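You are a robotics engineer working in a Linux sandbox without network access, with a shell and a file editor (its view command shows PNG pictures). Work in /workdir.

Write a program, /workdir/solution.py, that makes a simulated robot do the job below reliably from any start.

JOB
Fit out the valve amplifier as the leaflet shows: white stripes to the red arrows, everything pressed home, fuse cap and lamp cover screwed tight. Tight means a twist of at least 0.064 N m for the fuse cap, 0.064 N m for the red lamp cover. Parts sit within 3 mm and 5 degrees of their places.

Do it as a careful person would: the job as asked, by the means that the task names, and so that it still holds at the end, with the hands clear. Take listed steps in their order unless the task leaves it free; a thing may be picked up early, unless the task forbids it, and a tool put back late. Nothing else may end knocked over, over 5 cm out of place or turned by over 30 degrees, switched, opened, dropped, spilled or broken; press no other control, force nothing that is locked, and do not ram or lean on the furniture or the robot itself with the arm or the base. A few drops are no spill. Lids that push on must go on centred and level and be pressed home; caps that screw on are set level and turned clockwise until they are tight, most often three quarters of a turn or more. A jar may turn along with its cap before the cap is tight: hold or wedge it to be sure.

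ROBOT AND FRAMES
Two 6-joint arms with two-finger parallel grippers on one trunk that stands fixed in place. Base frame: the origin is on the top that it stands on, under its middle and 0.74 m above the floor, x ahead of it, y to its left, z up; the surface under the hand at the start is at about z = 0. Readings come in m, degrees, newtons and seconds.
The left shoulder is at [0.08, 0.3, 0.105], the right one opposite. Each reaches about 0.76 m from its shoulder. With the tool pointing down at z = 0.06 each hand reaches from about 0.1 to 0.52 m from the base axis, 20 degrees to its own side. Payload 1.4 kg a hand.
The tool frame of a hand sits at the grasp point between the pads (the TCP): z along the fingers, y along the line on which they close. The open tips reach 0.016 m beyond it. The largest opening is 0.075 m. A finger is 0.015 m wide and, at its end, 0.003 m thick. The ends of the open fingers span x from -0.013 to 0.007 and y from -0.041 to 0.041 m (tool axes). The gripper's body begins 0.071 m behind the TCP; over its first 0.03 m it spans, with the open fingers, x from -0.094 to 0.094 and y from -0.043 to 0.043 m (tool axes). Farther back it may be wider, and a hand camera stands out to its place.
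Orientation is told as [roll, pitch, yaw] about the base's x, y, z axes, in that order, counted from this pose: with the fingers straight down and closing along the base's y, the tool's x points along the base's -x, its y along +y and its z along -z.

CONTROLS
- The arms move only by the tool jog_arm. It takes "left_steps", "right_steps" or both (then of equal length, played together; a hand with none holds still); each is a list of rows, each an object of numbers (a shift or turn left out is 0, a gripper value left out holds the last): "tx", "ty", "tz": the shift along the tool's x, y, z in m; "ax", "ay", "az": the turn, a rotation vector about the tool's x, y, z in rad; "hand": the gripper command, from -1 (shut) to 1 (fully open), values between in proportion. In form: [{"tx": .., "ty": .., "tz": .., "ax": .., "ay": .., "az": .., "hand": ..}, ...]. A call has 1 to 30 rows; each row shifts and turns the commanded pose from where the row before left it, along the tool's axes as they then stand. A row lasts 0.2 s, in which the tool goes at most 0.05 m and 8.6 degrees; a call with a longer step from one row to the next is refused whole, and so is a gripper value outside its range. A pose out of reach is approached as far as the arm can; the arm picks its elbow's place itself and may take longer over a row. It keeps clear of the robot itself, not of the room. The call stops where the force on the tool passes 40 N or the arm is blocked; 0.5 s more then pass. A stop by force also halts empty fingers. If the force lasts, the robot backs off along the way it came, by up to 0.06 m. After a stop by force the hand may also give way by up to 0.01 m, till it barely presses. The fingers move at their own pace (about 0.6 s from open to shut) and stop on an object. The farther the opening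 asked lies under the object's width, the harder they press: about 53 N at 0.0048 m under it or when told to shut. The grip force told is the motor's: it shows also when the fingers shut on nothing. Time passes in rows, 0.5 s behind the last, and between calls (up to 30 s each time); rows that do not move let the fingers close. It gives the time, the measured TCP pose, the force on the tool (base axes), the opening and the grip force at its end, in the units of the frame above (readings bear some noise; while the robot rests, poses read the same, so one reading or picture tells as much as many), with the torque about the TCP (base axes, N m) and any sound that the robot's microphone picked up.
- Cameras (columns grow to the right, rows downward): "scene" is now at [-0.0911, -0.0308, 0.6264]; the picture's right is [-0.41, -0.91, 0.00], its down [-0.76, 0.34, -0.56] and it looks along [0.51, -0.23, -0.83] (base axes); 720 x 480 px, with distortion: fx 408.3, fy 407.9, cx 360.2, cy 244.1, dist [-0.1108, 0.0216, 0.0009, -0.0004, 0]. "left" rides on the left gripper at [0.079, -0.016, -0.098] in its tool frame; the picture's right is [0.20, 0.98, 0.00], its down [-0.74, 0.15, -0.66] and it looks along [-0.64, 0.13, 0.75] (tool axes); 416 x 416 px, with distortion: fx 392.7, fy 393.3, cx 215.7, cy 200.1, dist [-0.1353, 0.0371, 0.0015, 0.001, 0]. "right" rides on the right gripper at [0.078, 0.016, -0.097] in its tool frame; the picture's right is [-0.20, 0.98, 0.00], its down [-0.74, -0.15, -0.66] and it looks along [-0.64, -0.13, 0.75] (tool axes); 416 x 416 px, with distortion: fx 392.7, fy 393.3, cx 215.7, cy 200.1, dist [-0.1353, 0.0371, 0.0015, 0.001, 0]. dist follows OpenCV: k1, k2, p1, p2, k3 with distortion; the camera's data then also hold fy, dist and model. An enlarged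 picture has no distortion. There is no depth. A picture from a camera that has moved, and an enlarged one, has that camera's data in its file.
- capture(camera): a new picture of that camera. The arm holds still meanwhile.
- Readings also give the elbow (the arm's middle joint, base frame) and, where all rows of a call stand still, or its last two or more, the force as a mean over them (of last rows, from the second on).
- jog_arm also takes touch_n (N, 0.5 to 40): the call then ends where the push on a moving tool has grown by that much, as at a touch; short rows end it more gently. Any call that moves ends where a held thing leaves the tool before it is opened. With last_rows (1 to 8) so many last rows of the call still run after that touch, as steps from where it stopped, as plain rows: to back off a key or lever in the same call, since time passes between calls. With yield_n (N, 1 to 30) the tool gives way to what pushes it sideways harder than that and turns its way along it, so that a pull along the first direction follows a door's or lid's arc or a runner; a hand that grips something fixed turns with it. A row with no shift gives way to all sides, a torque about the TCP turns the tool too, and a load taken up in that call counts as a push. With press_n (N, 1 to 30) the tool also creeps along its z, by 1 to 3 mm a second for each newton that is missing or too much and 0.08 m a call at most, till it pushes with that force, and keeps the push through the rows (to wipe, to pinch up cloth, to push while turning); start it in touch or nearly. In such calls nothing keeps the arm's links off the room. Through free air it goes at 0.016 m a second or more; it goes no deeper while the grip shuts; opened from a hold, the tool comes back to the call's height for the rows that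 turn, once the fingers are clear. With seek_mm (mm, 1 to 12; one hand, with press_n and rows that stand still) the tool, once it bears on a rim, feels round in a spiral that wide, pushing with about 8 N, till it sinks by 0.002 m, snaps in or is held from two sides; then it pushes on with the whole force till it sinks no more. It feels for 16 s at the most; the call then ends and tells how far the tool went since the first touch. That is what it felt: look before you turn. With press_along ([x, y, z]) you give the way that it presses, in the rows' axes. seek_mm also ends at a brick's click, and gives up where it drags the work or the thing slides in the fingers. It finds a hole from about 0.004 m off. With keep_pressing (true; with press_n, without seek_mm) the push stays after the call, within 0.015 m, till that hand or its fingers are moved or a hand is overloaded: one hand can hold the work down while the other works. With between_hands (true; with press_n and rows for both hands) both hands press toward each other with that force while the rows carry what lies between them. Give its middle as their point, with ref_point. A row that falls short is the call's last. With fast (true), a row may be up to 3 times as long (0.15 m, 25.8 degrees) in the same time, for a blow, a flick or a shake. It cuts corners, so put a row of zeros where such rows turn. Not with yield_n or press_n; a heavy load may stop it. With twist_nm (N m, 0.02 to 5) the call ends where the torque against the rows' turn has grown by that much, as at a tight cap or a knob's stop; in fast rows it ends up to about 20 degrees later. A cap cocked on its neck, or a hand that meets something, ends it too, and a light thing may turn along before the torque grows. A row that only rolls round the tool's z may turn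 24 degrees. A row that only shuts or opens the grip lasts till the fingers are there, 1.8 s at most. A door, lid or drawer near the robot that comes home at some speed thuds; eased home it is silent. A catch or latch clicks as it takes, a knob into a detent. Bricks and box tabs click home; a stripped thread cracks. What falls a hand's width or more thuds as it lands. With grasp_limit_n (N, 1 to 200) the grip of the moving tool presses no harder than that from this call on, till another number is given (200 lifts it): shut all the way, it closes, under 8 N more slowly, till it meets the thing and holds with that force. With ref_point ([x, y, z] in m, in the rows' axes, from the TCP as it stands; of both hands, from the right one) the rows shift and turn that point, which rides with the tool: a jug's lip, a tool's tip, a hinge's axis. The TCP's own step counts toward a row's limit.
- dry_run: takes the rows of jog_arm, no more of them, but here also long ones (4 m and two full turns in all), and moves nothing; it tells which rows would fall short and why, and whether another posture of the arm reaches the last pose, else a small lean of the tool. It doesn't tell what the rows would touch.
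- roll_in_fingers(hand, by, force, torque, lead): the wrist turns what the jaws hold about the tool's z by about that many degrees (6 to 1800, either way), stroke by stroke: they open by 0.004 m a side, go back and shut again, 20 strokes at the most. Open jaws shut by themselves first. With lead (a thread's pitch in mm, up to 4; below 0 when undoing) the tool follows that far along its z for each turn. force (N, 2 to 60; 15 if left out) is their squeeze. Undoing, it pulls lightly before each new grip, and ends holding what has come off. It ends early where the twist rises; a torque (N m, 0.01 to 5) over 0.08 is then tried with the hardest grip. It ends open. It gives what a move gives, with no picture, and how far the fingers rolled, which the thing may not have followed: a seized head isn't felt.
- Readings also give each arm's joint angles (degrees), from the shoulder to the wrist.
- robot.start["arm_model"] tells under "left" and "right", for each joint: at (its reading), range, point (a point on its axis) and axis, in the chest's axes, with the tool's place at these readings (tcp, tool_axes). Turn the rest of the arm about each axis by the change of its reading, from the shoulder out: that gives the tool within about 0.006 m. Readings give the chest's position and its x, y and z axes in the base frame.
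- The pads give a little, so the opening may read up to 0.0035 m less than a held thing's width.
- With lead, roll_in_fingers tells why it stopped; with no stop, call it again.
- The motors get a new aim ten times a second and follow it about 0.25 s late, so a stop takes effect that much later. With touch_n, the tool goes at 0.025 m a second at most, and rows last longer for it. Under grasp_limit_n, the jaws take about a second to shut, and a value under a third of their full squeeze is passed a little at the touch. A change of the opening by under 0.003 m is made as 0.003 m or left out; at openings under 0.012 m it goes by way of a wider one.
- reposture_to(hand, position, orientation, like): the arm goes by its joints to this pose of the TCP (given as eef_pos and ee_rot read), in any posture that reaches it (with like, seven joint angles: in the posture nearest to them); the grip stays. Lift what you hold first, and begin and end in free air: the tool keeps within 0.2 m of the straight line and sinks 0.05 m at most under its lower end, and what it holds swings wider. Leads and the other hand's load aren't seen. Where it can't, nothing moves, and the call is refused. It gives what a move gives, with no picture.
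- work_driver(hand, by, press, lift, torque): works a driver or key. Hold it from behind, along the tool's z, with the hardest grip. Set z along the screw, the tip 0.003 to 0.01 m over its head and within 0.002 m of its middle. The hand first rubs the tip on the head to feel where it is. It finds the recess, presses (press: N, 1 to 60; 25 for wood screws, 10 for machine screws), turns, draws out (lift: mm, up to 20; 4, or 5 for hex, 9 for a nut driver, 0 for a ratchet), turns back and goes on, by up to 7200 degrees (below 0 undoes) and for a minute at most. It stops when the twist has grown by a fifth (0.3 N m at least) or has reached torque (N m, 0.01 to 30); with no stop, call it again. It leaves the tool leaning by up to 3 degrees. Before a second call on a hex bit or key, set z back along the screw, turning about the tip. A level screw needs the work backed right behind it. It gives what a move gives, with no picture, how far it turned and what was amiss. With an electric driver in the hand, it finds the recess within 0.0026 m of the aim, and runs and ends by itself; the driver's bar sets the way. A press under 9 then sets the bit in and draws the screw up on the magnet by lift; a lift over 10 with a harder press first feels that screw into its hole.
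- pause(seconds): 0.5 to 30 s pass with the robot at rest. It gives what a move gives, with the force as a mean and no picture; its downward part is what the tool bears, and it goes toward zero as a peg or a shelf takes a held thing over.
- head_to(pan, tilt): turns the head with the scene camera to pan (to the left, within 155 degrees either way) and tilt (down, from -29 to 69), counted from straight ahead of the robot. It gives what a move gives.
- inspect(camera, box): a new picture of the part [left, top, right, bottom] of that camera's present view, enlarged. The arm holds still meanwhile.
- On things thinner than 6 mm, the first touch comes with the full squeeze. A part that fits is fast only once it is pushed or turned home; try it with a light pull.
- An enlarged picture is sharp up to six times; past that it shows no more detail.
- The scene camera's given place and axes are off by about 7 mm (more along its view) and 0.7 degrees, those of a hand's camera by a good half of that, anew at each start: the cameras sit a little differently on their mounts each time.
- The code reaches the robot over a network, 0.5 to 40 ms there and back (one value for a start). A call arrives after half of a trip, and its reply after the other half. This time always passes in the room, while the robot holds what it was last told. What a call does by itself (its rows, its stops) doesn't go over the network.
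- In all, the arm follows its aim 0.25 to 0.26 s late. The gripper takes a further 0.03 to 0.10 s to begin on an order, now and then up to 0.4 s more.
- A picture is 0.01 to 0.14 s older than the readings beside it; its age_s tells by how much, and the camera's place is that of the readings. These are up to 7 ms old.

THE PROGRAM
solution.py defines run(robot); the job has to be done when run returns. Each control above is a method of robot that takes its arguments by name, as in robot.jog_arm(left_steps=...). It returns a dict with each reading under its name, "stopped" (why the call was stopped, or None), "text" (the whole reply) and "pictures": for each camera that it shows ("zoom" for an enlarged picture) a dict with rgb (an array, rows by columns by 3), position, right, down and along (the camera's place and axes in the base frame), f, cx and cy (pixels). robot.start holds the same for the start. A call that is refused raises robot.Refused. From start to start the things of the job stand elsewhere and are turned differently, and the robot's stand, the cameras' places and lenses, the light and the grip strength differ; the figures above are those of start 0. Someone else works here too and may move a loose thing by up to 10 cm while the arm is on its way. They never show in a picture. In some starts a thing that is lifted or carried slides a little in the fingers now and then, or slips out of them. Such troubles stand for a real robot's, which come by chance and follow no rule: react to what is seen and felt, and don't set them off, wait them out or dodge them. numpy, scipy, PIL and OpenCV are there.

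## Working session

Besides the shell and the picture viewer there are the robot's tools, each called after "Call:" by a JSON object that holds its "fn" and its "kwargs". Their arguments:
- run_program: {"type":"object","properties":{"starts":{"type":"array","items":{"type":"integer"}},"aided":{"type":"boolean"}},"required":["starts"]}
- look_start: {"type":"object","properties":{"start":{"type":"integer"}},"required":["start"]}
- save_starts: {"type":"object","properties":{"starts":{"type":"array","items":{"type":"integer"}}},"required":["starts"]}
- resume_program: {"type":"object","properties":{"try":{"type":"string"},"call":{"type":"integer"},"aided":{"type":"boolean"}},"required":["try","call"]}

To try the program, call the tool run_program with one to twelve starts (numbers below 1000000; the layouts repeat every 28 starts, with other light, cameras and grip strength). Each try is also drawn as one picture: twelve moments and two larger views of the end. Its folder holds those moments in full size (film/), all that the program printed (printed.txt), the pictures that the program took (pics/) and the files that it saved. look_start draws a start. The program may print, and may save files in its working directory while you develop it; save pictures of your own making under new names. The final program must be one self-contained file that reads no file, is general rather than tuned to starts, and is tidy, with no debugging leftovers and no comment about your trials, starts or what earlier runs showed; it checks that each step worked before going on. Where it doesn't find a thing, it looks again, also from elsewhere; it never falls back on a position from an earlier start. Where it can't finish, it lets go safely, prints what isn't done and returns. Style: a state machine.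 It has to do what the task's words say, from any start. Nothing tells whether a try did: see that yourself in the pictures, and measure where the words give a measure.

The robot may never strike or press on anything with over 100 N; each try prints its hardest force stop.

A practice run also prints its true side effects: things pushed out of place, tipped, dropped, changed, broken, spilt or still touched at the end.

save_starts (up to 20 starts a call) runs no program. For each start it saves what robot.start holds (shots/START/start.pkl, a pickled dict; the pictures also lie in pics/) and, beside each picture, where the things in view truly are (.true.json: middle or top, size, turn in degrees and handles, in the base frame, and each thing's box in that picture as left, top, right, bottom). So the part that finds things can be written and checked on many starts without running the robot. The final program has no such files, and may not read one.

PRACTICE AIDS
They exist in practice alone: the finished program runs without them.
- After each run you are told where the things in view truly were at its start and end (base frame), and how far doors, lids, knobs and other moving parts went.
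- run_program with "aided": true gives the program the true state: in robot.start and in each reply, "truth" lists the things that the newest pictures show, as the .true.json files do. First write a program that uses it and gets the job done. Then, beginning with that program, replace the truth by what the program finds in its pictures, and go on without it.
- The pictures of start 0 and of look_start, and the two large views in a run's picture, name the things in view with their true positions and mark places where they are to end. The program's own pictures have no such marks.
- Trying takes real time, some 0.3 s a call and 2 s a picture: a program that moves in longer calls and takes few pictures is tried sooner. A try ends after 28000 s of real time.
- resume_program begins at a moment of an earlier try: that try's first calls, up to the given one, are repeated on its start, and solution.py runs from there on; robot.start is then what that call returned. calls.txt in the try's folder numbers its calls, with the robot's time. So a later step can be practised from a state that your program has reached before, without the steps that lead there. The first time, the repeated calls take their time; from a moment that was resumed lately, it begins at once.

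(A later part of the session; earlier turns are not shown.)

```bash
cd /workdir; cat src/80_eyes.py; cat src/30_rig.py
```

```text
# ----------------------------------------------------------------------------
# Moving the arms about, and looking
# ----------------------------------------------------------------------------

class Arms:
    """Moves one arm at a time among all that is known, with the other one parked."""

    def __init__(self, rig, bench):
        self.rig, self.bench = rig, bench
        self.side, self.held, self.grip = "right", None, None
        self.unexplored = [box(bench.chassis, (-0.2, -0.6, -0.1), (0.5, 0.6, 0.11))]

    def router(self, side, opening):
        on_tool, other = hand_spheres(side, opening), other_side(side)
        if self.held and side == self.side:
            spheres = self.held.spheres()
            on_tool = np.vstack([on_tool, np.column_stack([apply(self.grip, spheres[:, :3]), spheres[:, 3]])])
        return Router(side, self.bench.obstacles([self.held]) + self.unexplored + idle_arm(other, self.rig.joints(other)), on_tool)

    def move(self, side, goal, opening=None, tries=3):
        router = self.router(side, min(self.rig.width(side), opening or FULL_OPENING))
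        try:
            self.rig.jog(side, router.rows(router.route(self.rig.joints(side), goal)), opening, fast=True)
        except Astray:
            if tries == 1:
                raise
            self.move(side, goal, opening, tries - 1)

    def park(self, side):
        if sweep(self.rig.joints(side), PARK) > 1:
            self.move(side, PARK)

    def park_both(self):
        for side in (self.side, other_side(self.side)):
            self.park(side)

    def can_reach(self, goal):
        try:
            self.router(self.side, self.rig.width(self.side)).route(self.rig.joints(self.side), goal)
        except Trouble:
            return False
        return True

    def travel(self, side, goal, opening=None):
        self.park(other_side(side))
        self.side = side
        self.move(side, goal, opening)

    def follow(self):
        """Brings the held part's pose up to date; returns the tool's."""
        tool = self.rig.tool(self.side)
        self.held.frame = tool @ self.grip
        return tool

    def views(self, side, point, distances):
        """Postures in which the hand's camera looks at a point from clear air, and its poses there."""
        swing, slope, roll, distance = (grid.ravel() for grid in np.meshgrid(
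            heading(circle(18)), np.array([5, 20, 35, 48]) * DEG, heading(circle(18)), distances))
        turns = axis_turn(2, swing) @ axis_turn(1, slope) @ axis_turn(2, roll) @ TOOL_DOWN
        cameras = pose(turns, point + distance[:, None] * (0.12 * turns[..., 1] - turns[..., 2]))
        joints = joints_for(side, cameras @ inverse(self.rig.calibration.mount(side)))
        good = np.flatnonzero(joint_margin(joints) > 6 * DEG)
        router = self.router(side, self.rig.width(side)) if self.held else empty_hand(side, FULL_OPENING, self.bench.obstacles() + self.unexplored)
        good = good[router.gaps(joints[good]) > 0.025]
        return joints[good], cameras[good]


class Eyes:
    """Keeps the bench and the calibration up to date from pictures."""

    def __init__(self, rig, bench, arms):
        self.rig, self.bench, self.arms = rig, bench, arms
        self.gains = {camera: np.ones(3) for camera in rig.lenses}
        self.unseen = np.zeros((0, 3))

    def screens(self, camera, without=(), fixtures=None):
        rig, solids = self.rig, list(self.bench.fixtures() if fixtures is None else fixtures)
        solids += [solid for part in self.bench.parts if part.sure and part not in without for solid in part.solids()]
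        solids += [solid for side in SIDES if side != camera for solid in arm_solids(side, rig.joints(side))]
        fingers = [corners for side in SIDES for corners in finger_corners(rig.tool(side), rig.width(side))]
        return Screens([solid.corners() for solid in solids] + fingers)

    def sight(self, picture, without=(), fixtures=None):
        screens = self.screens(picture.camera, without, fixtures)
        gains = white_balance(picture, self.bench.chassis, screens)
        if gains is not None:
            self.gains[picture.camera] = gains
        return Sight(picture, self.gains[picture.camera], screens)

    def register(self, picture, reach):
        """Takes in the marks of the chassis that a picture shows; returns how many."""
        return self.rig.calibration.take_in(picture, self.screens(picture.camera), reach)

    # Calibrating

    def calibrate(self):
        rig, bench = self.rig, self.bench
        rig.turn_head(bench.chassis[:3, 3])
        corners = apply(bench.chassis, [(x, y, DECK_Z) for x in (-0.09, 0.09) for y in (-0.17, 0.17)])
        if not self.register(rig.look_closely("scene", corners), 0.025):
            raise Trouble("the chassis does not show clearly")
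        for side in SIDES:
            bench.move_chassis(rig.calibration.chassis)
            self.calibrate_arm(side)
        rig.calibration.fix_chassis()
        bench.move_chassis(rig.calibration.chassis)

    def calibrate_arm(self, side):
        """Looks at the chassis in postures that differ as much as they can."""
        rig, used, pictures, good = self.rig, [], [], 0
        for y in (0.1, -0.1, 0.05, -0.05, 0.0, 0.1, -0.1, 0.05, -0.05):
            joints, cameras = self.arms.views(side, apply(self.bench.chassis, (0, y + 0.03 * SIDES[side], DECK_Z)), (0.22, 0.28, 0.36))
            if len(joints) and good < 5:
                novelty = np.min([np.minimum(abs(joints - before)[:, 3:], 50 * DEG).sum(1) for before in used], 0) if used else 0
                best = np.argmin(8 * cameras[:, 2, 3] + 4 * cameras[:, 2, 2] + sweep(joints, rig.joints(side)) / 10 - novelty / (30 * DEG))
                used.append(joints[best])
                self.arms.travel(side, joints[best], FULL_OPENING)
                pictures.append(rig.look(side))
                good += self.register(pictures[-1], 0.025) > 0
        self.arms.park(side)
        rig.calibration.take_in_fingertips(pictures + [rig.look(side)], rig.width(side))
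        if good < 2:
            raise Trouble(f"the {side} hand's camera does not find the chassis")

    # Finding parts

    def survey(self):
        """Goes over the whole mat with the head's camera."""
        rig, bench, wide, tiles = self.rig, self.bench, [], []
        for y in np.arange(-0.39, 0.6, 0.225):
            wide.append(rig.turn_head(apply(bench.chassis, (0, y, 0))))
            for x in (-0.23, 0, 0.24):
                tile = rig.look_closely("scene", apply(bench.chassis, [(x + u, y + v, 0.02) for u in (-0.12, 0.12) for v in (-0.113, 0.113)]), 0.05)
                if tile:
                    self.register(tile, 0.012)
                    tiles.append(tile)
        rig.calibration.head_moved()
        for picture in wide + tiles:
            rig.calibration.locate(picture)
        sights = [self.sight(picture, fixtures=bench.fixtures()[:-4]) for picture in wide + tiles]
        bench.rack = fit_outline(sights, bench.rack, board_outline(RACK_HALF, RACK_TOP), "wood")
        bench.tray = fit_outline(sights, bench.tray, board_outline(TRAY_HALF, TRAY_TOP), "wood")
        bench.leaflet = fit_outline(sights, bench.leaflet, leaflet_outline, "pale")
        sights, screens = sights[len(wide):], self.screens("scene")
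        for sight in sights:
            sight.screens = screens
        self.find_rack(max(sights, key=lambda sight: len(rack_holes(sight, bench.rack)[0])), 0.02)
        self.arms.unexplored, self.unseen = [], bench.ground_cells()
        self.take_stock(sights)

    def take_stock(self, sights):
        """Adds the missing parts that show to the bench, in the place of doubtful ones, and strikes off the ground that was seen."""
        bench = self.bench
        bench.parts = [part for part in bench.parts if part.sure or not any(sight.sees(part.middle) for sight in sights)]
        fuse = find_fuse(sights, bench) if bench.missing(FUSE) else None
        bench.parts += [fuse] if fuse else []
        kinds = KINDS
        while kinds:
            found = [part for part in find_parts(sights, bench, [kind for kind in kinds if bench.missing(kind) > 0])
                     if not any(overlap(part, other) or overlap(other, part) for other in bench.parts)]
            bench.parts += found
            kinds = [kind for kind in KINDS if any(part.kind is kind and part.sure for part in found)]
        ranked = sorted(bench.parts, key=lambda part: -part.quality - part.fitted)
        bench.parts = [part for kind in KINDS for part in [part for part in ranked if part.kind is kind][:kind.count]]
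        for sight in sights:
            pixels = sight.picture.project(self.unseen)
            bare = (sight.share(pixels, COLOURS.index("ground")) > 0.6) | (sight.picture.camera != "scene")
            self.unseen = self.unseen[~(bare & sight.picture.holds(pixels, 25) & sight.sees(self.unseen))]

    def review(self, picture, chosen=None):
        """Measures the loose parts that a hand's picture shows whole, gives up those that are gone, and takes in new ones."""
        sight = self.sight(picture)
        for part in self.bench.loose():
            sight.screens = self.screens(picture.camera, [part])
            whole = sight.sees(part.corners() + 0.002 * UP).mean() > 0.8 and picture.scale_at(part.middle) < 0.0009
            if part is chosen or whole and not part.examined and not part.in_rack:
                met = refit(sight, self.bench, part)
                part.quality = max(met, part.quality)
                if met < DOUBTFUL * part.kind.least:
                    self.give_up(part)
        sight.screens = self.screens(picture.camera)
        self.take_stock([sight])

    def give_up(self, part):
        """Strikes a part off the bench and marks the ground round it to be searched."""
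        self.bench.parts.remove(part)
        cells = self.bench.ground_cells()
        far = np.linalg.norm(self.unseen - part.middle, axis=1) >= 0.13
        self.unseen = np.vstack([self.unseen[far], cells[np.linalg.norm(cells - part.middle, axis=1) < 0.13]])

    def search(self):
        """Looks with a hand's camera at the likeliest ground not yet seen; returns whether there was any."""
        rig, bench = self.rig, self.bench
        sure = [solid for part in bench.parts if part.sure for solid in part.solids()]
        while len(self.unseen):
            weights = bench.chance_of_parts(self.unseen) * (gaps(sure, self.unseen[:, None], 0.006, floor=False) > 0)
            for part in bench.parts:
                weights += (not part.sure) * 5 * (np.linalg.norm(self.unseen - part.middle, axis=1) < 0.025)
            apart = np.linalg.norm(self.unseen[:, None] - self.unseen, axis=-1)
            centre = np.argmax((apart < 0.07) @ weights)
            if weights[apart[centre] < 0.07].sum() < 2:
                break
            target, near, choices = self.unseen[centre], apart[centre] < 0.16, []
            screens = Screens([solid.corners() for solid in bench.fixtures() + sure])
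            for side in SIDES:
                joints, cameras = self.arms.views(side, target, (0.24, 0.32))
                effort = sweep(joints, rig.joints(side)) / 60 + 0.1 * (side != self.arms.side)
                for index in np.argsort(effort + cameras[:, 2, 2])[:120:2]:
                    pixels = rig.lenses[side].project(self.unseen[near], cameras[index])
                    shows = rig.lenses[side].holds(pixels, 30) & (pixels[:, 1] < 280) & ~screens.hide(cameras[index, :3, 3], self.unseen[near])
                    choices.append((weights[near] @ shows * np.exp(-effort[index]), side, joints[index]))
            gain, side, joints = max(choices, key=lambda choice: choice[0], default=(0, None, None))
            if gain > 1:
                self.arms.travel(side, joints, FULL_OPENING)
                picture = rig.look(side)
                self.register(picture, 0.008)
                self.review(picture)
                self.unseen = self.unseen[np.linalg.norm(self.unseen - target, axis=1) > 0.02]
                return True
            self.unseen = self.unseen[apart[centre] > 0.04]
        return False

    # Looking at the rack

    def find_rack(self, sight, doubt):
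        """Measures the rack, which may be off by so much; returns whether enough of its holes show."""
        holes, pixels = rack_holes(sight, self.bench.rack)
        rack = self.rig.calibration.take_in_rack(sight.picture, self.bench.rack, holes, pixels, doubt) if len(holes) > 1 else None
        if rack is not None:
            self.bench.move_rack(rack)
        return rack is not None

    def look_at_rack(self, posture):
        """Measures the rack from above, past the held part, with the arm near to the posture in which it is to work there."""
        rig, arms, side = self.rig, self.arms, self.arms.side
        holes = apply(self.bench.rack, np.insert(RACK_HOLES, 2, RACK_TOP + 0.002, axis=1))
        joints, cameras = arms.views(side, holes.mean(0), (0.24, 0.3))
        mount = rig.calibration.mount(side)
        points = apply(mount @ inverse(cameras), (holes[:, None] + 0.014 * circle(4)).reshape(-1, 3))
        hand = Screens(finger_corners(pose(), rig.width(side)) + [Part(arms.held.kind, arms.grip).corners()])
        lens, screens = rig.lenses[side], Screens([solid.corners() for solid in self.bench.obstacles([arms.held])])
        shows = lens.holds(lens.project(points, mount), 4) & ~hand.hide(mount[:3, 3], points)
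        shows = shows.reshape(len(joints), -1, 4).all(-1)
        costs = abs(joints - posture) @ (3, 1, 1, 1, 2, 1) / (30 * DEG)
        near = np.argsort(costs - shows.sum(1))[:30]
        counts = [np.sum(shows[index] & ~screens.hide(cameras[index, :3, 3], holes)) for index in near]
        for index in near[np.argsort(costs[near] - 5 * np.sqrt(counts))][:9:4]:
            if arms.can_reach(joints[index]):
                arms.travel(side, joints[index])
                arms.follow()
                if self.find_rack(self.sight(self.look_with_hand()), 0.008):
                    return

    # Looking at one part

    def look_with_hand(self):
        picture = self.rig.look(self.arms.side)
        self.register(picture, 0.008)
        return picture

    def view(self, part):
        """Brings a hand's camera to a clear view of a part's side, and of its end if that tells which way round it is."""
        rig, choices = self.rig, []
        screens, slant = Screens([solid.corners() for solid in self.bench.obstacles([part])]), 0.6 if part.kind is SHIELD else 0.0
        for side, distances in itertools.product(SIDES, ((0.2, 0.26), (0.33, 0.4))):
            joints, cameras = self.arms.views(side, part.middle, distances)
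            facing = unit(cameras[:, :3, 3] - part.middle) @ part.frame[:3, 2]
            costs = sweep(joints, rig.joints(side)) / 15 + (side != self.arms.side) + 4 * np.maximum(abs(abs(facing) - slant), 0.3 - slant / 3)
            for index in np.argsort(costs)[:40]:
< truncated lines 272-280 >
...look_with_hand(), part)
        if part not in self.bench.parts:
            raise Trouble(f"no {part.kind.name} shows where it was expected")
        part.examined = True

    def check(self, part):
        """Measures a part once more from just short of the hold on it."""
        bench, picture = self.bench, self.look_with_hand()
        sight = self.sight(picture, [part])
        if part.in_rack:
            self.find_rack(sight, 0.005)
        met = refit(sight, bench, part, 0.002)
        if met < DOUBTFUL * part.kind.least:
            part.examined = False
            raise Trouble(f"the {part.kind.name} does not show from above the hold")
        foot, axis = bench.rested(part)
        if met > part.kind.least:
            part.frame = self.rig.calibration.take_in_level(picture, part.middle, foot[2] + axis[2] * part.kind.length / 2) @ part.frame

    def look_in_hand(self, target=None, level=None):
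        """Measures how the part sits between the fingers, with its foot on the level if that is known.

        Returns the sight, which also takes in the target.
        """
        arms, rig, part = self.arms, self.rig, self.arms.held
        arms.follow()
        picture = self.look_with_hand()
        tool = arms.follow()
        if part.kind.length < 0.05:
            picture = rig.look_closely(arms.side, np.vstack([part.corners()] + ([] if target is None else [target])), 0.008) or picture
        sight = self.sight(picture, [part])
        if fit_held(sight, part, tool) < 0.5 * part.kind.least:
            raise Mistaken(f"what the fingers hold does not look like the {part.kind.name}")
        if level is not None:
            ray = part.frame[:3, 3] - sight.eye
            part.frame = shifted(part.frame, ray * np.clip((level - part.frame[2, 3]) / ray[2], -0.015, 0.015))
        if part.kind.stripe:
            find_stripe(sight, part)
        arms.grip = inverse(tool) @ part.frame
        sight.screens = self.screens(arms.side, fixtures=[])
        return sight

    def find_holder(self, sight, kind, place):
        """Where the foot of a holder on the deck shows."""
        frame, met = fit_edges(sight, kind, pose(place=place), place, 0.0018 * np.eye(6)[:2])
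        return frame[:3, 3] if met > DOUBTFUL * kind.least else place

    def find_seated(self, part):
        """A part in its seat as the hand's camera shows it from close by, or None where no such part shows."""
        rig, picture = self.rig, self.look_with_hand()
        if part.kind.length < 0.05:
            picture = rig.look_closely(self.arms.side, part.corners(), 0.015) or picture
        sight = self.sight(picture, [part])
        moves, starts = np.diag([0.001, 0.001, 0.0015, 1.5 * DEG, 1.5 * DEG, 0]), np.vstack([2 * circle(4), -1.5 * UP, 2.5 * UP])
        frame, met = fit_near(sight, part.kind, part.frame, part.frame[:3, 3], moves, starts @ np.eye(3, 6))
        seen = Part(part.kind, frame)
        if part.kind.stripe:
            find_stripe(sight, seen)
        return seen if met > 0.85 * part.kind.least else None

# ----------------------------------------------------------------------------
# The robot, moved in true (calibrated) poses
# ----------------------------------------------------------------------------

FULL_OPENING = 0.075
ROW_SECONDS = 0.2
JOINT_LAG, MOST_BEND = 0.3 * DEG, 11 * DEG
STIFFNESS = np.array([85.0, 85.0, 85.0, 12.0, 12.0, 12.0])
ROW_KEYS = ("tx", "ty", "tz", "ax", "ay", "az")
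ROW_LIMITS = np.array([0.049, 8.4 * DEG])


def straight_poses(start, end, count):
    """Evenly spaced poses after the start, up to the end."""
    step = step_between(start, end)
    shares = np.arange(1, count + 1)[:, None] / count
    return start @ pose(Rotation.from_rotvec(shares * step[3:]).as_matrix(), shares * step[:3])


def rows_through(poses):
    return [dict(zip(ROW_KEYS, map(float, step))) for step in step_between(np.array(poses[:-1]), np.array(poses[1:]))]


def bent(side, joints, point, force):
    """What the soft arm has to be told, so that in this posture a point of the tool exerts that force."""
    return joints + slopes(lambda posture: apply(tool_pose(side, posture), point), joints)[1].T @ force / STIFFNESS


class Rig:
    """The arms, the head and the cameras."""

    def __init__(self, robot):
        self.robot, self.reply = robot, robot.start
        self.calibration = Calibration(robot.start)
        self.commanded = {side: read_tool(robot.start, side) for side in SIDES}
        self.lenses = {name: Picture(name, data) for name, data in robot.start["pictures"].items()}
        self.aim = {side: FULL_OPENING for side in SIDES}
        self.stopped, self.heard = set(), ""

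    def call(self, control, **arguments):
        try:
            reply = getattr(self.robot, control)(**arguments)
        except self.robot.Refused as refusal:
            raise Trouble(f"{control} was refused: {refusal}") from None
        self.heard += "".join(line for line in reply["text"].splitlines() if line.startswith("heard"))
        if "left_eef_pos" in reply:
            self.reply = reply
            for side in SIDES:
                self.calibration.arm_moved(side, self.read_joints(side))
        return reply

    def read_joints(self, side):
        joints = joints_for(side, read_tool(self.reply, side))
        told = np.array(self.reply[side + "_joint angles"])[[0, 1, 3, 4, 5, 6]] * DEG
        return joints if np.all(abs(joints - told) < 1 * DEG) else told

    def joints(self, side):
        return self.calibration.true_joints(side, self.read_joints(side))

    def tool(self, side):
        return tool_pose(side, self.joints(side))

    def width(self, side):
        return self.reply[side + "_width"]

    def latches(self):
        """How many more snaps than pops have been heard."""
        return self.heard.count("snap") - self.heard.count("pop")

    def twist(self, side):
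        """The torque on the tool about the upright."""
        return self.reply[side + "_ft_torque"][2]

    # Looking

    def turn_head(self, point):
        offset = point - self.lenses["scene"].told[:3, 3]
        tilt = np.arctan2(-offset[2], np.hypot(offset[0], offset[1]))
        self.call("head_to", pan=float(np.clip(heading(offset) / DEG, -150, 150)), tilt=float(np.clip(tilt / DEG, -25, 68)))
        self.calibration.head_moved()
        return self.look("scene")

    def look(self, camera):
        picture = Picture(camera, self.call("capture", camera=camera)["pictures"][camera])
        self.calibration.locate(picture)
        self.lenses[camera] = picture
        return picture

    def lens(self, camera):
        """The camera as it stands now, for telling where things will show."""
        lens = self.lenses[camera]
        view = Picture.__new__(Picture)
        view.__dict__.update(lens.__dict__)
        if camera != "scene":
            view.told = read_tool(self.reply, camera) @ self.calibration.nominal_mount[camera]
        self.calibration.locate(view)
        return view

    def look_closely(self, camera, points, border=0.01):
        """An enlarged picture of these points, or None if they are out of view."""
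        lens, points = self.lens(camera), np.reshape(points, (-1, 3))
        pixels = lens.project(points)
        if pixels.min() < -2000 or not lens.holds(pixels.mean(0), 4):
            return None
        half = (np.ptp(pixels, axis=0) / 2 + border / lens.scale_at(points.mean(0)))
        half = np.maximum(half, lens.size / 12)
        middle = (pixels.min(0) + pixels.max(0)) / 2
        low, high = np.maximum(middle - half, 0), np.minimum(middle + half, lens.size - 1)
        if np.all(high - low > 0.8 * lens.size):
            return self.look(camera)
        reply = self.call("inspect", camera=camera, box=[int(round(v)) for v in (*low, *high)])
        picture = Picture(camera, reply["pictures"]["zoom"])
        self.calibration.locate(picture)
        return picture

    # Moving

    def jog(self, side, joints, opening=None, **options):
        """Runs through true postures, one for each row. The fingers narrow in the first row or widen in the last."""
        joints = np.reshape(joints, (-1, 6))
        if np.isnan(joints).any():
            raise Trouble("a pose is out of reach")
        anchors = np.unique(np.r_[np.arange(0, len(joints), 5), len(joints) - 1])
        errors = np.array([joints[k] - self.calibration.read_joints(side, joints[k]) for k in anchors])
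        errors = np.column_stack([np.interp(np.arange(len(joints)), anchors, column) for column in errors.T])
        poses, limits = [self.commanded[side]], ROW_LIMITS * (3 if options.get("fast") else 1)
        for target in tool_pose(side, np.clip(joints - errors, JOINT_LOW, JOINT_HIGH)):
            sizes = np.linalg.norm(step_between(poses[-1], target).reshape(2, 3), axis=1)
            poses += list(straight_poses(poses[-1], target, 1 + int(max(sizes / limits))))
        rows = rows_through(poses)
        if opening is not None:
            rows[0 if opening < self.aim[side] else -1]["hand"] = self.grip_command(side, opening)
        for first in range(0, len(rows), 30):
            reply = self.call("jog_arm", **{side + "_steps": rows[first:first + 30]}, **options)
            if reply["stopped"] or "out of reach" in reply["text"]:
                self.commanded[side] = read_tool(reply, side)
                self.stopped.add(side)
                if reply["stopped"]:
                    raise Trouble(f"the {side} arm has stopped: {reply['stopped']}")
                self.relax(side)
                if np.any(np.linalg.norm(step_between(self.commanded[side], poses[-1]).reshape(2, 3), axis=1) > (0.004, 3 * DEG)):
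                    raise Astray(f"a pose is out of the {side} arm's reach")
                return
        self.commanded[side] = poses[-1]

    def would_reach(self, side, tool):
        """Whether the robot lets the tool come to a pose, however near to its own body that is."""
        joints = joints_for(side, shifted(tool, 0.002 * unit(arm_root(side) * (1, 1, 0) - tool[:3, 3])))
        if np.isnan(joints).any() or own_arm_gaps(side, joints)[0] > 0.005:
            return True
        way = np.linspace(self.read_joints(side), self.calibration.read_joints(side, joints), 5)[1:]
        return "no clear posture" not in self.call("dry_run", **{side + "_steps": rows_through([self.commanded[side], *tool_pose(side, way)])})["text"]

    def relax(self, side):
        """After a stop, makes the pose in which the arm stands exactly its commanded one."""
        if side in self.stopped:
            self.stopped.remove(side)
            told, reply = read_tool(self.reply, side), self.reply
            self.call("reposture_to", hand=side, position=reply[side + "_eef_pos"], orientation=reply[side + "_ee_rot"])
            self.commanded[side] = told

    def grip_command(self, side, opening):
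        self.aim[side] = float(np.clip(opening, 0, FULL_OPENING))
        return 2 * self.aim[side] / FULL_OPENING - 1

    def set_fingers(self, side, opening, squeeze=200.0):
        self.call("jog_arm", **{side + "_steps": [{"hand": self.grip_command(side, opening)}]}, grasp_limit_n=squeeze)

    def glide(self, side, target, speed=0.08, lead=0.0):
        """Moves the tool in a straight line; the lead is added to the joints to make up for their lag."""
        start = self.tool(side)
        step = step_between(start, target)
        count = int(np.ceil(max(np.linalg.norm(step[:3]) / (speed * ROW_SECONDS), np.linalg.norm(step[3:]) / (6 * DEG), 1)))
        self.jog(side, joints_for(side, straight_poses(start, target, count)) + lead)

    def lead_toward(self, side, target):
        """By how much the joints have to be told past a pose to get there."""
        return JOINT_LAG * np.clip((joints_for(side, target) - self.joints(side)) / JOINT_LAG, -1, 1)

    def push(self, side, point, force):
        """Bends the soft arm so that a point of the tool pushes straight down; returns how high the point then is."""
        told = self.calibration.true_joints(side, joints_for(side, self.commanded[side]))
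        goal = bent(side, self.joints(side), point, -UP * force)
        try:
            self.jog(side, told + np.array([0.4, 0.75, 1, 1])[:, None] * (goal - told))
        except Trouble:
            self.relax(side)
        return apply(self.tool(side), point)[2]

    def most_push(self, side, point):
        """The hardest such push under which the wrist does not give too much."""
        joints = self.joints(side)
        return MOST_BEND / abs(bent(side, joints, point, -UP) - joints).max()

    def ease(self, side):
        """Takes the push off the arm."""
        told = self.calibration.true_joints(side, joints_for(side, self.commanded[side]))
        self.jog(side, np.linspace(told, self.joints(side), 3)[1:])


class Descent:
    """Brings a point of the tool exactly over a place and lowers it from there.

    Friction leaves each joint short of its aim by a steady amount if it always comes from
    the same side, so each approach starts a little higher and learns from the one before.
    """

    def __init__(self, rig, side, point, target):
        self.rig, self.side, self.point, self.target = rig, side, point, target
        run_up = joints_for(side, shifted(target, 0.007 * UP)) - joints_for(side, target)
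        self.run_up = np.copysign(np.maximum(abs(run_up), 0.7 * DEG), run_up)
        self.lead = -JOINT_LAG * np.sign(self.run_up)

    def miss(self):
        return apply(self.rig.tool(self.side), self.point) - apply(self.target, self.point)

    def hover_at(self, target, tolerance):
        self.target, goal = target, joints_for(self.side, target)
        for _ in range(4):
            self.rig.jog(self.side, [goal + self.run_up] * 2 + [goal + share * self.run_up + self.lead for share in (0.4, 0)])
            self.lead = np.clip(self.lead + goal - self.rig.joints(self.side), -4 * JOINT_LAG, 4 * JOINT_LAG)
            if np.linalg.norm(self.miss()[:2]) < tolerance:
                return

    def sink(self, depth, speed=0.02):
        """Goes down by so much; returns how far the point has stayed above that."""
        start, self.target = self.target, shifted(self.target, -depth * UP)
        poses = straight_poses(start, self.target, int(np.ceil(max(abs(depth) / (speed * ROW_SECONDS), 1))))
        self.rig.jog(self.side, joints_for(self.side, poses) + self.lead)
        return self.miss()[2]

    def feel_down(self, rim, level):
        """Lowers the point in short steps past a rim, till it is held up or at the level; returns how high it then is."""
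        for stop in np.unique(np.maximum(rim - np.r_[0.004, np.arange(0.009, 0.08, 0.01)], level - 0.001))[::-1]:
            short = self.sink(max(apply(self.target, self.point)[2] - stop, 0), 0.02 if stop > rim - 0.01 else 0.05)
            if short > 0.0028 and self.sink(0.0025) - short > 0.0012:
                break
        return apply(self.rig.tool(self.side), self.point)[2]
```

```bash
cd /workdir; cat src/50_parts.py; cat dev/symb.py
```

```text
# ----------------------------------------------------------------------------
# The parts and the bench
# ----------------------------------------------------------------------------

@dataclass(eq=False)
class Kind:
    """A sort of part, round about its z, with the foot at z = 0. The tables are in mm.

    body:     (height, radius) along its outside
    look:     (height, radius, colour) along the surface that shows, each colour for the stretch up to there
    mark:     colour and height of the patch by which it is spotted
    holds:    the heights at which it can be pinched
    stripe:   the heights between which its white stripe lies
    """

    name: str
    count: int
    body: list
    look: list
    mark: tuple
    holds: tuple
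    stripe: tuple = None

    def __post_init__(self):
        self.heights, self.radii = np.array(self.body).T * MM
        self.length, self.radius = self.heights[-1], self.radii.max()
        self.least = 0.42 if self.stripe else 0.5 if self.length > 0.05 else 0.55

    def radius_at(self, height):
        return np.interp(height, self.heights, self.radii)


def valve(name, count, colour, base_top, glass, plates, holds):
    """A valve: pins, a striped base, and clear glass with grey plates and a silvered dome inside."""
    low, high, radius = plates
    top = glass[-1][0]
    look = [(2, 0, None), (2, 9.8, None), (14, 9.8, "grey" if colour == "black" else None), (14, 14, colour), (base_top, 14, colour),
            (base_top, 5, None), (low, 5, None), (low, radius, "grey"), (high, radius, "grey"), (high, 5, "grey"), (top - 9, 5, None),
            (top - 9, 10, None), (top - 4, 8, "grey"), (top - 2, 0, "grey"), (base_top, 14, None)]
    look += [(height, width - 0.4, "glass") for height, width in glass]
    return Kind(name, count, [(0, 10), (13.9, 10), (14, 14.2), (base_top, 14.2)] + glass, look, (colour, 24), holds,
                (17, base_top - 2))


TALL = valve("tall valve", 2, "black", 33, [(37, 16), (90, 16), (97, 12), (100, 5)], (43, 81, 10.5), (52, 66, 80))
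RECTIFIER = valve("rectifier valve", 1, "red", 36, [(78, 19), (96, 13), (106, 12.5), (112, 5)], (47, 92, 9.5), (26, 76, 103))
SHORT = valve("short valve", 3, "brown", 33, [(35, 13.6), (67, 13.6), (73, 10), (76, 4)], (43, 58, 9.5), (25, 46, 58))
CAPACITOR = Kind("blue capacitor", 2, [(0, 10), (13.9, 10), (14, 14.2), (27.9, 14.2), (28, 17), (80, 17), (82, 15)],
                 [(2, 0, None), (2, 9.8, None), (14, 9.8, None), (14, 14.2, "black"), (28, 14.2, "black"), (28, 16, "blue"),
                  (29, 17, "blue"), (80, 17, "blue"), (82, 15, "blue"), (82, 13.5, "blue"), (82, 0, "metal")], ("blue", 55),
                 (42, 56, 70), (16, 26))
SHIELD = Kind("valve shield", 3, [(0, 17.5), (68, 17.2), (70, 15.5)],
              [(68, 0, None), (68, 16.3, "grey"), (0, 16.5, "inside"), (0, 17.5, "steel"), (68, 17.2, "steel"), (70, 15.5, "steel"),
               (70, 7.5, "steel"), (70, 0, "inside")], ("pale", 35), (22, 40, 56))
KNOB = Kind("cream knob", 4, [(0, 11.5), (2.9, 11.5), (3, 9.6), (17, 8.3)],
            [(9, 0, None), (9, 3, None), (0, 3, None), (0, 11.5, "cream"), (3, 11.5, "cream"), (3, 9.6, "cream"),
             (16, 8.4, "cream"), (17, 7.6, "cream"), (17, 0, "cream")], ("cream", 10), (9, 12))
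COVER = Kind("red lamp cover", 1, [(0, 10), (10, 10), (14, 8.3), (19, 7.8), (23, 5.3), (25, 1)],
             [(20, 0, None), (20, 7, "dark"), (0, 7, "dark"), (0, 9.8, "red"), (10, 9.6, "red"), (14, 8.2, "red"),
              (19, 7.7, "red"), (22, 6.2, "red"), (24, 3.8, "red"), (25, 0, "red")], ("red", 12), (7, 16))
CAP = Kind("fuse cap", 1, [(0, 10), (18, 10)],
           [(15, 0, None), (15, 7, "black"), (0, 7, "black"), (0, 9.7, "black"), (16, 9.5, "black"), (18, 8, "black"), (18, 0, "black")],
           ("black", 9), (9, 13))
BULB = Kind("pilot bulb", 1, [(0, 4.3), (12, 4.3), (22, 4.6), (26, 2)],
            [(0, 0, None), (0, 4.3, "brass"), (12, 4.3, "brass"), (14, 4.6, "cream"), (22, 4.6, "cream"), (24.8, 3.2, "cream"),
             (26, 0, "cream")], ("cream", 20), (19,))
FUSE = Kind("white fuse", 1, [(0, 3), (32, 3)],
            [(0, 0, None), (0, 3.1, "grey"), (6, 3.1, "grey"), (6, 2.9, None), (26, 2.9, "pale"), (26, 3.1, None), (32, 3.1, "grey"),
             (32, 0, "grey")], ("pale", 22), (27,))
KINDS = [CAPACITOR, SHORT, RECTIFIER, COVER, KNOB, SHIELD, BULB, TALL, CAP, FUSE]

FUSE_IN_STAND = Kind("fuse in its stand", 1, [(0, 9), (12, 9), (12.1, 3), (32, 3)],
                     [(0, 9, None), (12, 9, "dark"), (12, 4, "dark"), (12, 2.9, None), (26, 2.9, "pale"), (26, 3.1, None),
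                      (32, 3.1, "grey"), (32, 0, "grey")], None, ())
FUSE_POST = Kind("fuse holder", 1, [(0, 9.5), (24, 6.6)],
                 [(0, 9.5, None), (17.5, 9.5, "black"), (17.5, 6.6, "black"), (23, 6.6, None), (24, 6.2, "steel"), (24, 3.5, "steel"),
                  (24, 0, "black")], None, ())
LAMP_POST = Kind("lamp holder", 1, [(0, 9.5), (12, 6.5)],
                 [(0, 9.5, None), (6, 9.5, "steel"), (6, 6.5, "steel"), (12, 6.5, "steel"), (12, 0, "steel")], None, ())
SOCKET = Kind("valve socket", 8, [(0, 15.8), (3.5, 15.8)], [], None, ())
SHAFT = Kind("knob shaft", 4, [(0, 5.5), (13, 3)], [], None, ())

STRIPE_ANGLES = np.arange(180) * 2 * DEG


def resting_frame(foot, axis):
    """A frame for a part that has just been found: the raised stripe of a lying valve is mostly to one side."""
    return along_axis(axis, foot, (-1, 0, 0) if abs(axis[2]) > 0.8 else np.cross(UP, axis))


@dataclass(eq=False)
class Part:
    """A part; the x of its frame points to where its stripe is or most likely is.

    It is fitted if it is to stay in the seat that it is in.
    """

    kind: Kind
    frame: np.ndarray
    quality: float = 0.0
    seat: "Seat" = None
    fitted: bool = False
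    oriented: bool = False
    examined: bool = False
    handled: bool = False
    safe: bool = False
    setbacks: int = 0
    shunned: list = field(default_factory=list)
    stripe_seen: bool = False
    no_stripe: np.ndarray = field(default_factory=lambda: np.zeros(len(STRIPE_ANGLES), bool))

    def point(self, height):
        return self.frame[:3, 3] + np.multiply.outer(height, self.frame[:3, 2])

    @property
    def middle(self):
        return self.point(self.kind.length / 2)

    @property
    def stands(self):
        return abs(self.frame[2, 2]) > 0.8

    def move_to(self, foot, axis):
        """Takes a new pose and keeps the spin, unless the part is turned end for end."""
        if axis @ self.frame[:3, 2] > 0:
            self.frame = along_axis(axis, foot, self.frame[:3, 0])
        else:
            self.frame, self.stripe_seen, self.no_stripe = resting_frame(foot, axis), False, np.zeros_like(self.no_stripe)

    @property
    def sure(self):
        return self.handled or self.quality > self.kind.least

    @property
    def in_rack(self):
        return bool(self.kind.stripe) and self.stands and abs(self.frame[2, 3] - RACK_FOOT) < 0.006

    @property
    def in_stand(self):
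        return self.kind is FUSE and self.stands and abs(self.frame[2, 3] - TRAY_TOP) < 0.003

    @property
    def depth(self):
        """How far it has to be drawn straight up to come free."""
        return self.seat.rim - self.seat.level + 0.011 if self.seat else 0.025 * (self.in_rack or self.in_stand)

    def dislike(self, side, joints):
        """A cost for postures near those in which something has gone wrong with this part."""
        return sum(2.5 * np.exp(-(sweep(joints, bad) / 3) ** 2) for arm, bad in self.shunned if arm == side)

    def corners(self):
        return np.concatenate([solid.corners() for solid in self.solids()])

    def solids(self):
        kind = self.kind
        if kind.stripe:
            return [cylinder(self.frame, 0.0142, 0.002, 0.04), cylinder(self.frame, kind.radius, 0.028, kind.length)]
        return [cylinder(self.frame, kind.radius, 0, kind.length)]

    def spheres(self):
        """Spheres (x, y, z, radius) that fill the part, in its own frame."""
        kind, spheres = self.kind, []
        ball = min(kind.radius / 2, 0.006)
        for height in np.linspace(ball, kind.length - ball, 2 + int(kind.length / 0.022)):
            out = max(kind.radius_at(height) - ball, 0)
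            spheres += [(out * x, out * y, height, ball) for x, y, _ in circle(6)]
        return np.array(spheres)


DECK_MIDDLE, DECK_HALF = (0.004, -0.002), (0.095, 0.19)
FUSE_HOLDER, LAMP_HOLDER = (-0.0637, -0.086), (-0.0637, -0.148)
RACK_HALF, RACK_TOP, RACK_FOOT = (0.124, 0.062), 0.022, 0.008
RACK_HOLES = [(x, y) for x in (-0.093, -0.031, 0.031, 0.093) for y in (-0.031, 0.031)]
TRAY_HALF, TRAY_TOP = (0.124, 0.07), 0.008
FUSE_STANDS, STAND_TOP = [(-0.092, 0.04), (-0.092, -0.006)], 0.02
LEAFLET_LEAN, LEAFLET_HEIGHT, LEAFLET_HALF = 30 * DEG, 0.305, 0.21
MAT = (-0.405, -0.5), (0.375, 0.55)


def on_mat(chassis, points, border=0.0):
    flat = apply(inverse(chassis), points)[..., :2]
    return np.all((flat > np.add(MAT[0], border)) & (flat < np.subtract(MAT[1], border)), -1)


def beside(frame, half, points):
    """How far points lie beside a board."""
    return np.linalg.norm(np.maximum(abs(apply(inverse(frame), points)[..., :2]) - half, 0), axis=-1)


class Bench:
    """The chassis, what stands round it, and the parts that are known."""

    def __init__(self, chassis):
        self.chassis, self.parts = chassis, []
        self.rack, self.tray = chassis @ flat_pose(0.02, 0.288, 0), chassis @ flat_pose(0.02, -0.3, 0)
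        self.leaflet = chassis @ flat_pose(0.18, -0.002, 0)

    def move_chassis(self, chassis):
        """Takes a better pose of the chassis, and with it of what is so far only known by it."""
        change, self.chassis = chassis @ inverse(self.chassis), chassis
        self.rack, self.tray, self.leaflet = change @ self.rack, change @ self.tray, change @ self.leaflet

    def fixtures(self):
        """What both hides things and stands in the way."""
        chassis = self.chassis
        sheet = self.leaflet @ pose(axis_turn(1, LEAFLET_LEAN))
        return trunk_solids() + [
            box(chassis @ flat_pose(*DECK_MIDDLE, 0), (-DECK_HALF[0], -DECK_HALF[1], -0.1), (*DECK_HALF, DECK_Z)),
            box(chassis, (0.042, -0.181, 0), (0.087, -0.093, 0.124)), box(chassis, (0.042, 0.131, 0), (0.091, 0.184, 0.105)),
            cylinder(chassis, 0.0095, 0, 0.075, FUSE_HOLDER), cylinder(chassis, 0.0066, 0, 0.081, FUSE_HOLDER),
            cylinder(chassis, 0.0095, 0, 0.0625, LAMP_HOLDER), cylinder(chassis, 0.0066, 0, 0.069, LAMP_HOLDER),
            box(self.rack, (-RACK_HALF[0], -RACK_HALF[1], -0.1), (*RACK_HALF, RACK_TOP)),
            box(self.tray, (-TRAY_HALF[0], -TRAY_HALF[1], -0.1), (*TRAY_HALF, TRAY_TOP)),
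            box(sheet, (0, -LEAFLET_HALF, 0), (0.004, LEAFLET_HALF, LEAFLET_HEIGHT)),
            cylinder(chassis, 0.095, -0.1, 0.03, (0.095, 0.505))]

    def obstacles(self, without=()):
        chassis = self.chassis
        room = [box(chassis, (-1, MAT[0][1] - 0.2, 0), (1, MAT[0][1] - 0.005, 1.5)), box(chassis, (MAT[1][0], -1, 0), (0.6, 1.5, 1.5)),
                box(self.leaflet, (0.06, -LEAFLET_HALF, 0), (0.2, LEAFLET_HALF, 0.1)),
                box(chassis, (0.1, 0.68, 0), (0.4, 1.2, 0.28)), cylinder(chassis, 0.06, 0, 0.075, (0.095, 0.505))]
        room += [cylinder(chassis, 0.003, 0, 0.069, shaft) for shaft in SHAFTS]
        room += [cylinder(self.tray, 0.009, 0, STAND_TOP, stand) for stand in FUSE_STANDS]
        return self.fixtures() + room + [solid for part in self.parts if part not in without for solid in part.solids()]

    def missing(self, kind):
        return kind.count - sum(part.kind is kind and part.sure for part in self.parts)

    def loose(self, kind=None):
        return [part for part in self.parts if not part.fitted and kind in (None, part.kind)]

    def part_in(self, seat):
        return next((part for part in self.parts if part.seat is seat), None)

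    def move_rack(self, rack):
        for part in self.parts:
            if part.in_rack:
                part.frame = rack @ inverse(self.rack) @ part.frame
        self.rack = rack

    def ground(self, sight, pixels):
        """Where the rays of these pixels meet the rack, the tray or the mat."""
        places = sight.picture.on_level(pixels, 0.001)
        for frame, half, top in ((self.tray, TRAY_HALF, TRAY_TOP), (self.rack, RACK_HALF, RACK_TOP)):
            above = sight.picture.on_level(pixels, top + 0.001)
            inside = [np.all(abs(apply(inverse(frame), points)[:, :2]) < np.add(half, 0.002), 1) for points in (above, places)]
            places = np.where(np.any(inside, 0)[:, None], above, places)
        return places

    def ground_cells(self):
        """Points just above all the open ground."""
        cells = apply(self.chassis, level_grid(*np.transpose(MAT), 0.008, 0.015).reshape(-1, 3))
        cells[:, 2] += np.minimum(self.level_at(cells), RACK_TOP)
        return cells[(gaps(self.fixtures(), cells[:, None], 0.005, floor=False) > 0) & (self.chance_of_parts(cells) > 0)]

    def chance_of_parts(self, points):
        """How likely a part is to be at these places: within an arm's reach, and hardly behind the leaflet."""
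        reach = np.min([np.linalg.norm(points - arm_root(side), axis=1) for side in SIDES], 0)
        x, y, _ = apply(inverse(self.leaflet), points).T
        chance = (reach < 0.72) * on_mat(self.chassis, points, 0.015) * np.interp(points[:, 0], (0.03, 0.12), (0.0, 1.0))
        return chance * np.where((x > 0) & (abs(y) < LEAFLET_HALF), 0.1, 1.0)

    def level_at(self, points):
        """The height of the mat, the tray, the rack or the deck at these places."""
        boards = ((self.tray, TRAY_HALF, TRAY_TOP), (self.rack, RACK_HALF, RACK_TOP), (self.chassis @ flat_pose(*DECK_MIDDLE, 0), DECK_HALF, DECK_Z))
        return np.max([top * (beside(frame, half, points) == 0) for frame, half, top in boards], 0)

    def hole_near(self, point):
        """The bottom of the rack's nearest hole."""
        holes = apply(self.rack, np.insert(RACK_HOLES, 2, RACK_FOOT, axis=1))
        return holes[np.argmin(np.linalg.norm(holes - point, axis=1))]

    def stood(self, kind, place, upright=True):
        """The foot and axis of a part that stands at that place."""
        ground = self.level_at(place)
        ground = RACK_FOOT if kind.stripe and upright and ground == RACK_TOP else ground
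        return np.array([*place[:2], ground if upright else ground + kind.length]), UP if upright else -UP

    def rested(self, part, way=1):
        """The foot and axis with which a part rests that is about as it is thought to be, or else the other way round."""
        axis = way * part.frame[:3, 2]
        if part.seat:
            return part.frame[:3, 3], UP
        return self.stood(part.kind, part.middle, axis[2] > 0) if part.stands else self.laid(part.kind, part.middle, heading(axis))

    def laid(self, kind, middles, headings):
        """Feet and axes of a part that has come to lie at these places, maybe with one end up on the tray."""
        level = np.stack([np.cos(headings), np.sin(headings), 0 * headings], -1)
        along = np.union1d(kind.heights, np.linspace(0, kind.length, 9)) - kind.length / 2
        radii = kind.radius_at(along + kind.length / 2)
        off = beside(self.tray, TRAY_HALF, middles[..., None, :] + along[:, None] * level[..., None, :])
        on_tray = np.where(off < radii, TRAY_TOP + np.sqrt(np.maximum(radii ** 2 - off ** 2, 0)), 0)
        ground = self.level_at(middles)[..., None]
        least = np.maximum(radii + ground * (ground > TRAY_TOP), on_tray)
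        rises = np.arange(-12, 12.1, 1.0) * DEG
        middle_z = (least[..., None, :] - rises[:, None] * along).max(-1)
        rise = rises[np.argmin(middle_z + 1e-4 * abs(rises), -1)]
        axes = unit(level + rise[..., None] * UP)
        return middles * (1, 1, 0) + middle_z.min(-1)[..., None] * UP - axes * kind.length / 2, axes


@dataclass(eq=False)
class Seat:
    """A place on the chassis, in the leaflet's step.

    A part's foot meets it at the rim, finds its way in from as far off as the play, has to pass the ledge last,
    and is let go at the level, from where it may still drop. The camera sees both best when the foot is
    as high as the view over the rim. Where there is a slide, the part is slid in aslant from so far off;
    it is below zero if the part has the hole.
    """

    step: int
    kind: Kind
    place: tuple
    rim: float
    ledge: float
    level: float
    play: float
    snaps: bool = False
    holder: Kind = None
    view: float = 0.012
    drop: float = 0.0
    slide: float = 0.0
    slant: float = 12 * DEG
    done: bool = False
    redone: bool = False
    setbacks: int = 0

    @property
    def lift(self):
        return self.rim - self.level + self.view

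    def frame(self, chassis):
        return chassis @ flat_pose(*self.place, np.pi, self.level)


def leaflet_seats():
    sockets = [(2, TALL, BACK_SOCKETS[0]), (2, TALL, BACK_SOCKETS[1]), (2, RECTIFIER, BACK_SOCKETS[2])]
    sockets += [(3, CAPACITOR, place) for place in FRONT_SOCKETS[3:]] + [(4, SHORT, place) for place in FRONT_SOCKETS[:3]]
    seats = [Seat(step, kind, place, SOCKET_Z, SOCKET_Z, 0.045, 0.002, True, SOCKET) for step, kind, place in sockets]
    seats += [Seat(5, SHIELD, place, 0.045 + SHORT.length, SOCKET_Z, 0.055, 0.002, True) for place in FRONT_SOCKETS[:3]]
    seats += [Seat(6, FUSE, FUSE_HOLDER, 0.081, 0.081, 0.063, 0.0005, holder=FUSE_POST, view=0.018, drop=0.006, slide=0.0022),
              Seat(6, BULB, LAMP_HOLDER, 0.069, 0.069, 0.057, 0.0007, holder=LAMP_POST, view=0.022, slide=0.0022),
              Seat(7, CAP, FUSE_HOLDER, 0.09, 0.082, 0.078, 0.0007, holder=FUSE_POST, view=0.018),
              Seat(7, COVER, LAMP_HOLDER, 0.083, 0.07, 0.066, 0.0007, holder=LAMP_POST, view=0.018)]
    return seats + [Seat(8, KNOB, place, 0.0685, 0.0685, 0.059, 0.001, True, SHAFT, slide=-0.0022) for place in SHAFTS]
from data import *
KIND={k.name:k for k in KINDS}; LAY=pickle.load(open('/workdir/dev/layouts.pkl','rb'))
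def bench_of(i):
    d=LAY[i]; B=Bench(d['chassis']); B.rack,B.tray,B.leaflet=d['rack'],d['tray'],d['leaflet']; B.parts=[Part(KIND[n],resting_frame(f[:3,3],f[:3,2]),stripe_seen=True) for n,f in d['parts']]
    return B,Calibration(pickle.load(open(f'/workdir/shots/{i}/start.pkl','rb')))
def future(B,seats): return [s for seat in seats if not seat.done for s in Part(seat.kind,seat.frame(B.chassis)).solids()]
class PO:
    joints=lambda s:PARK
    would_reach=lambda s,t:own_arm_gaps(s,joints_for(s,t))[0]>-.012
def leg(B,C,p,seat,seats,may):
    pl=Plan(C,B,p,[seat],future(B,seats)); pk=pl.pick(may,PO)
    if not pk or pk.cost>HOPELESS: return ('NOPICK' if not pk else 'NOPLAN(seat %.1f)'%pl.to_seat.min())+str(apply(inverse(B.chassis),p.middle)[:2]*100),None
    grip=inverse(pk.tool)@p.frame; ch=next(pl.puts(pk.side,pk.opening,grip,may,True),None)
    if not ch: return 'NOPUT',None
    where,p.frame=ch; T=inverse(grip); lean=np.arctan2(-(spun(-heading(T[:3,1])-np.pi/2)@T)[0,2],-T[2,2])/DEG
    return '%s%s%.0f%s '%('!'*int(pk.cost>7),pk.side[0],lean,'S' if isinstance(where,Seat) else 'h' if isinstance(where,Hole) else 's' if p.stands else 'l'),where
def exposed(B,C,p,seats):
    step=min(s.step for s in seats if s.kind is p.kind)
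    before=[x for s in seats if not s.done and s.step<=step and not(s.kind is p.kind and sum(q.kind is p.kind and not q.done for q in seats)==1) for x in Part(s.kind,s.frame(B.chassis)).solids()]
    if gaps(before,p.middle+[[0,0,.05]],.09,floor=False)>.05: return False
    return Reaches(C,B.obstacles([p])+before,p,[rest_of(p)[0]],grasps_of(p.kind),.3).cost.min(initial=9)>1.1
if __name__=='__main__':
  for i in map(int,sys.argv[1:]):
    B,C=bench_of(i); seats=leaflet_seats(); t0=time.time(); o=[]; legs=0
    for p in B.parts:
        if exposed(B,C,p,seats):
            t,w=leg(B,C,p,[s for s in seats if s.kind is p.kind][0],seats,False); legs+=1; o.append('*'+p.kind.name[:4]+':'+t.strip())
    for seat in seats:
        parts=[p for p in B.parts if p.kind is seat.kind and not p.fitted]
        if not parts: o.append('-'); continue
        picks=[Plan(C,B,p,[seat],future(B,seats)).pick(True,PO) for p in parts]
        k=min(range(len(parts)),key=lambda k:picks[k].cost if picks[k] else 99); p=parts[k]; txt=seat.kind.name.split()[0][:4]+seat.kind.name.split()[1][:2]+':'
        for n in range(6):
            t,where=leg(B,C,p,seat,seats,True); txt+=t; legs+=1
            if not isinstance(where,Rest): break
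        else: txt+='LOOP'
        p.frame=seat.frame(B.chassis); p.fitted=seat.done=True; o.append(txt.strip())
    print(i,'legs',legs,'%.0fs'%(time.time()-t0),'|'.join(o),flush=True)
```

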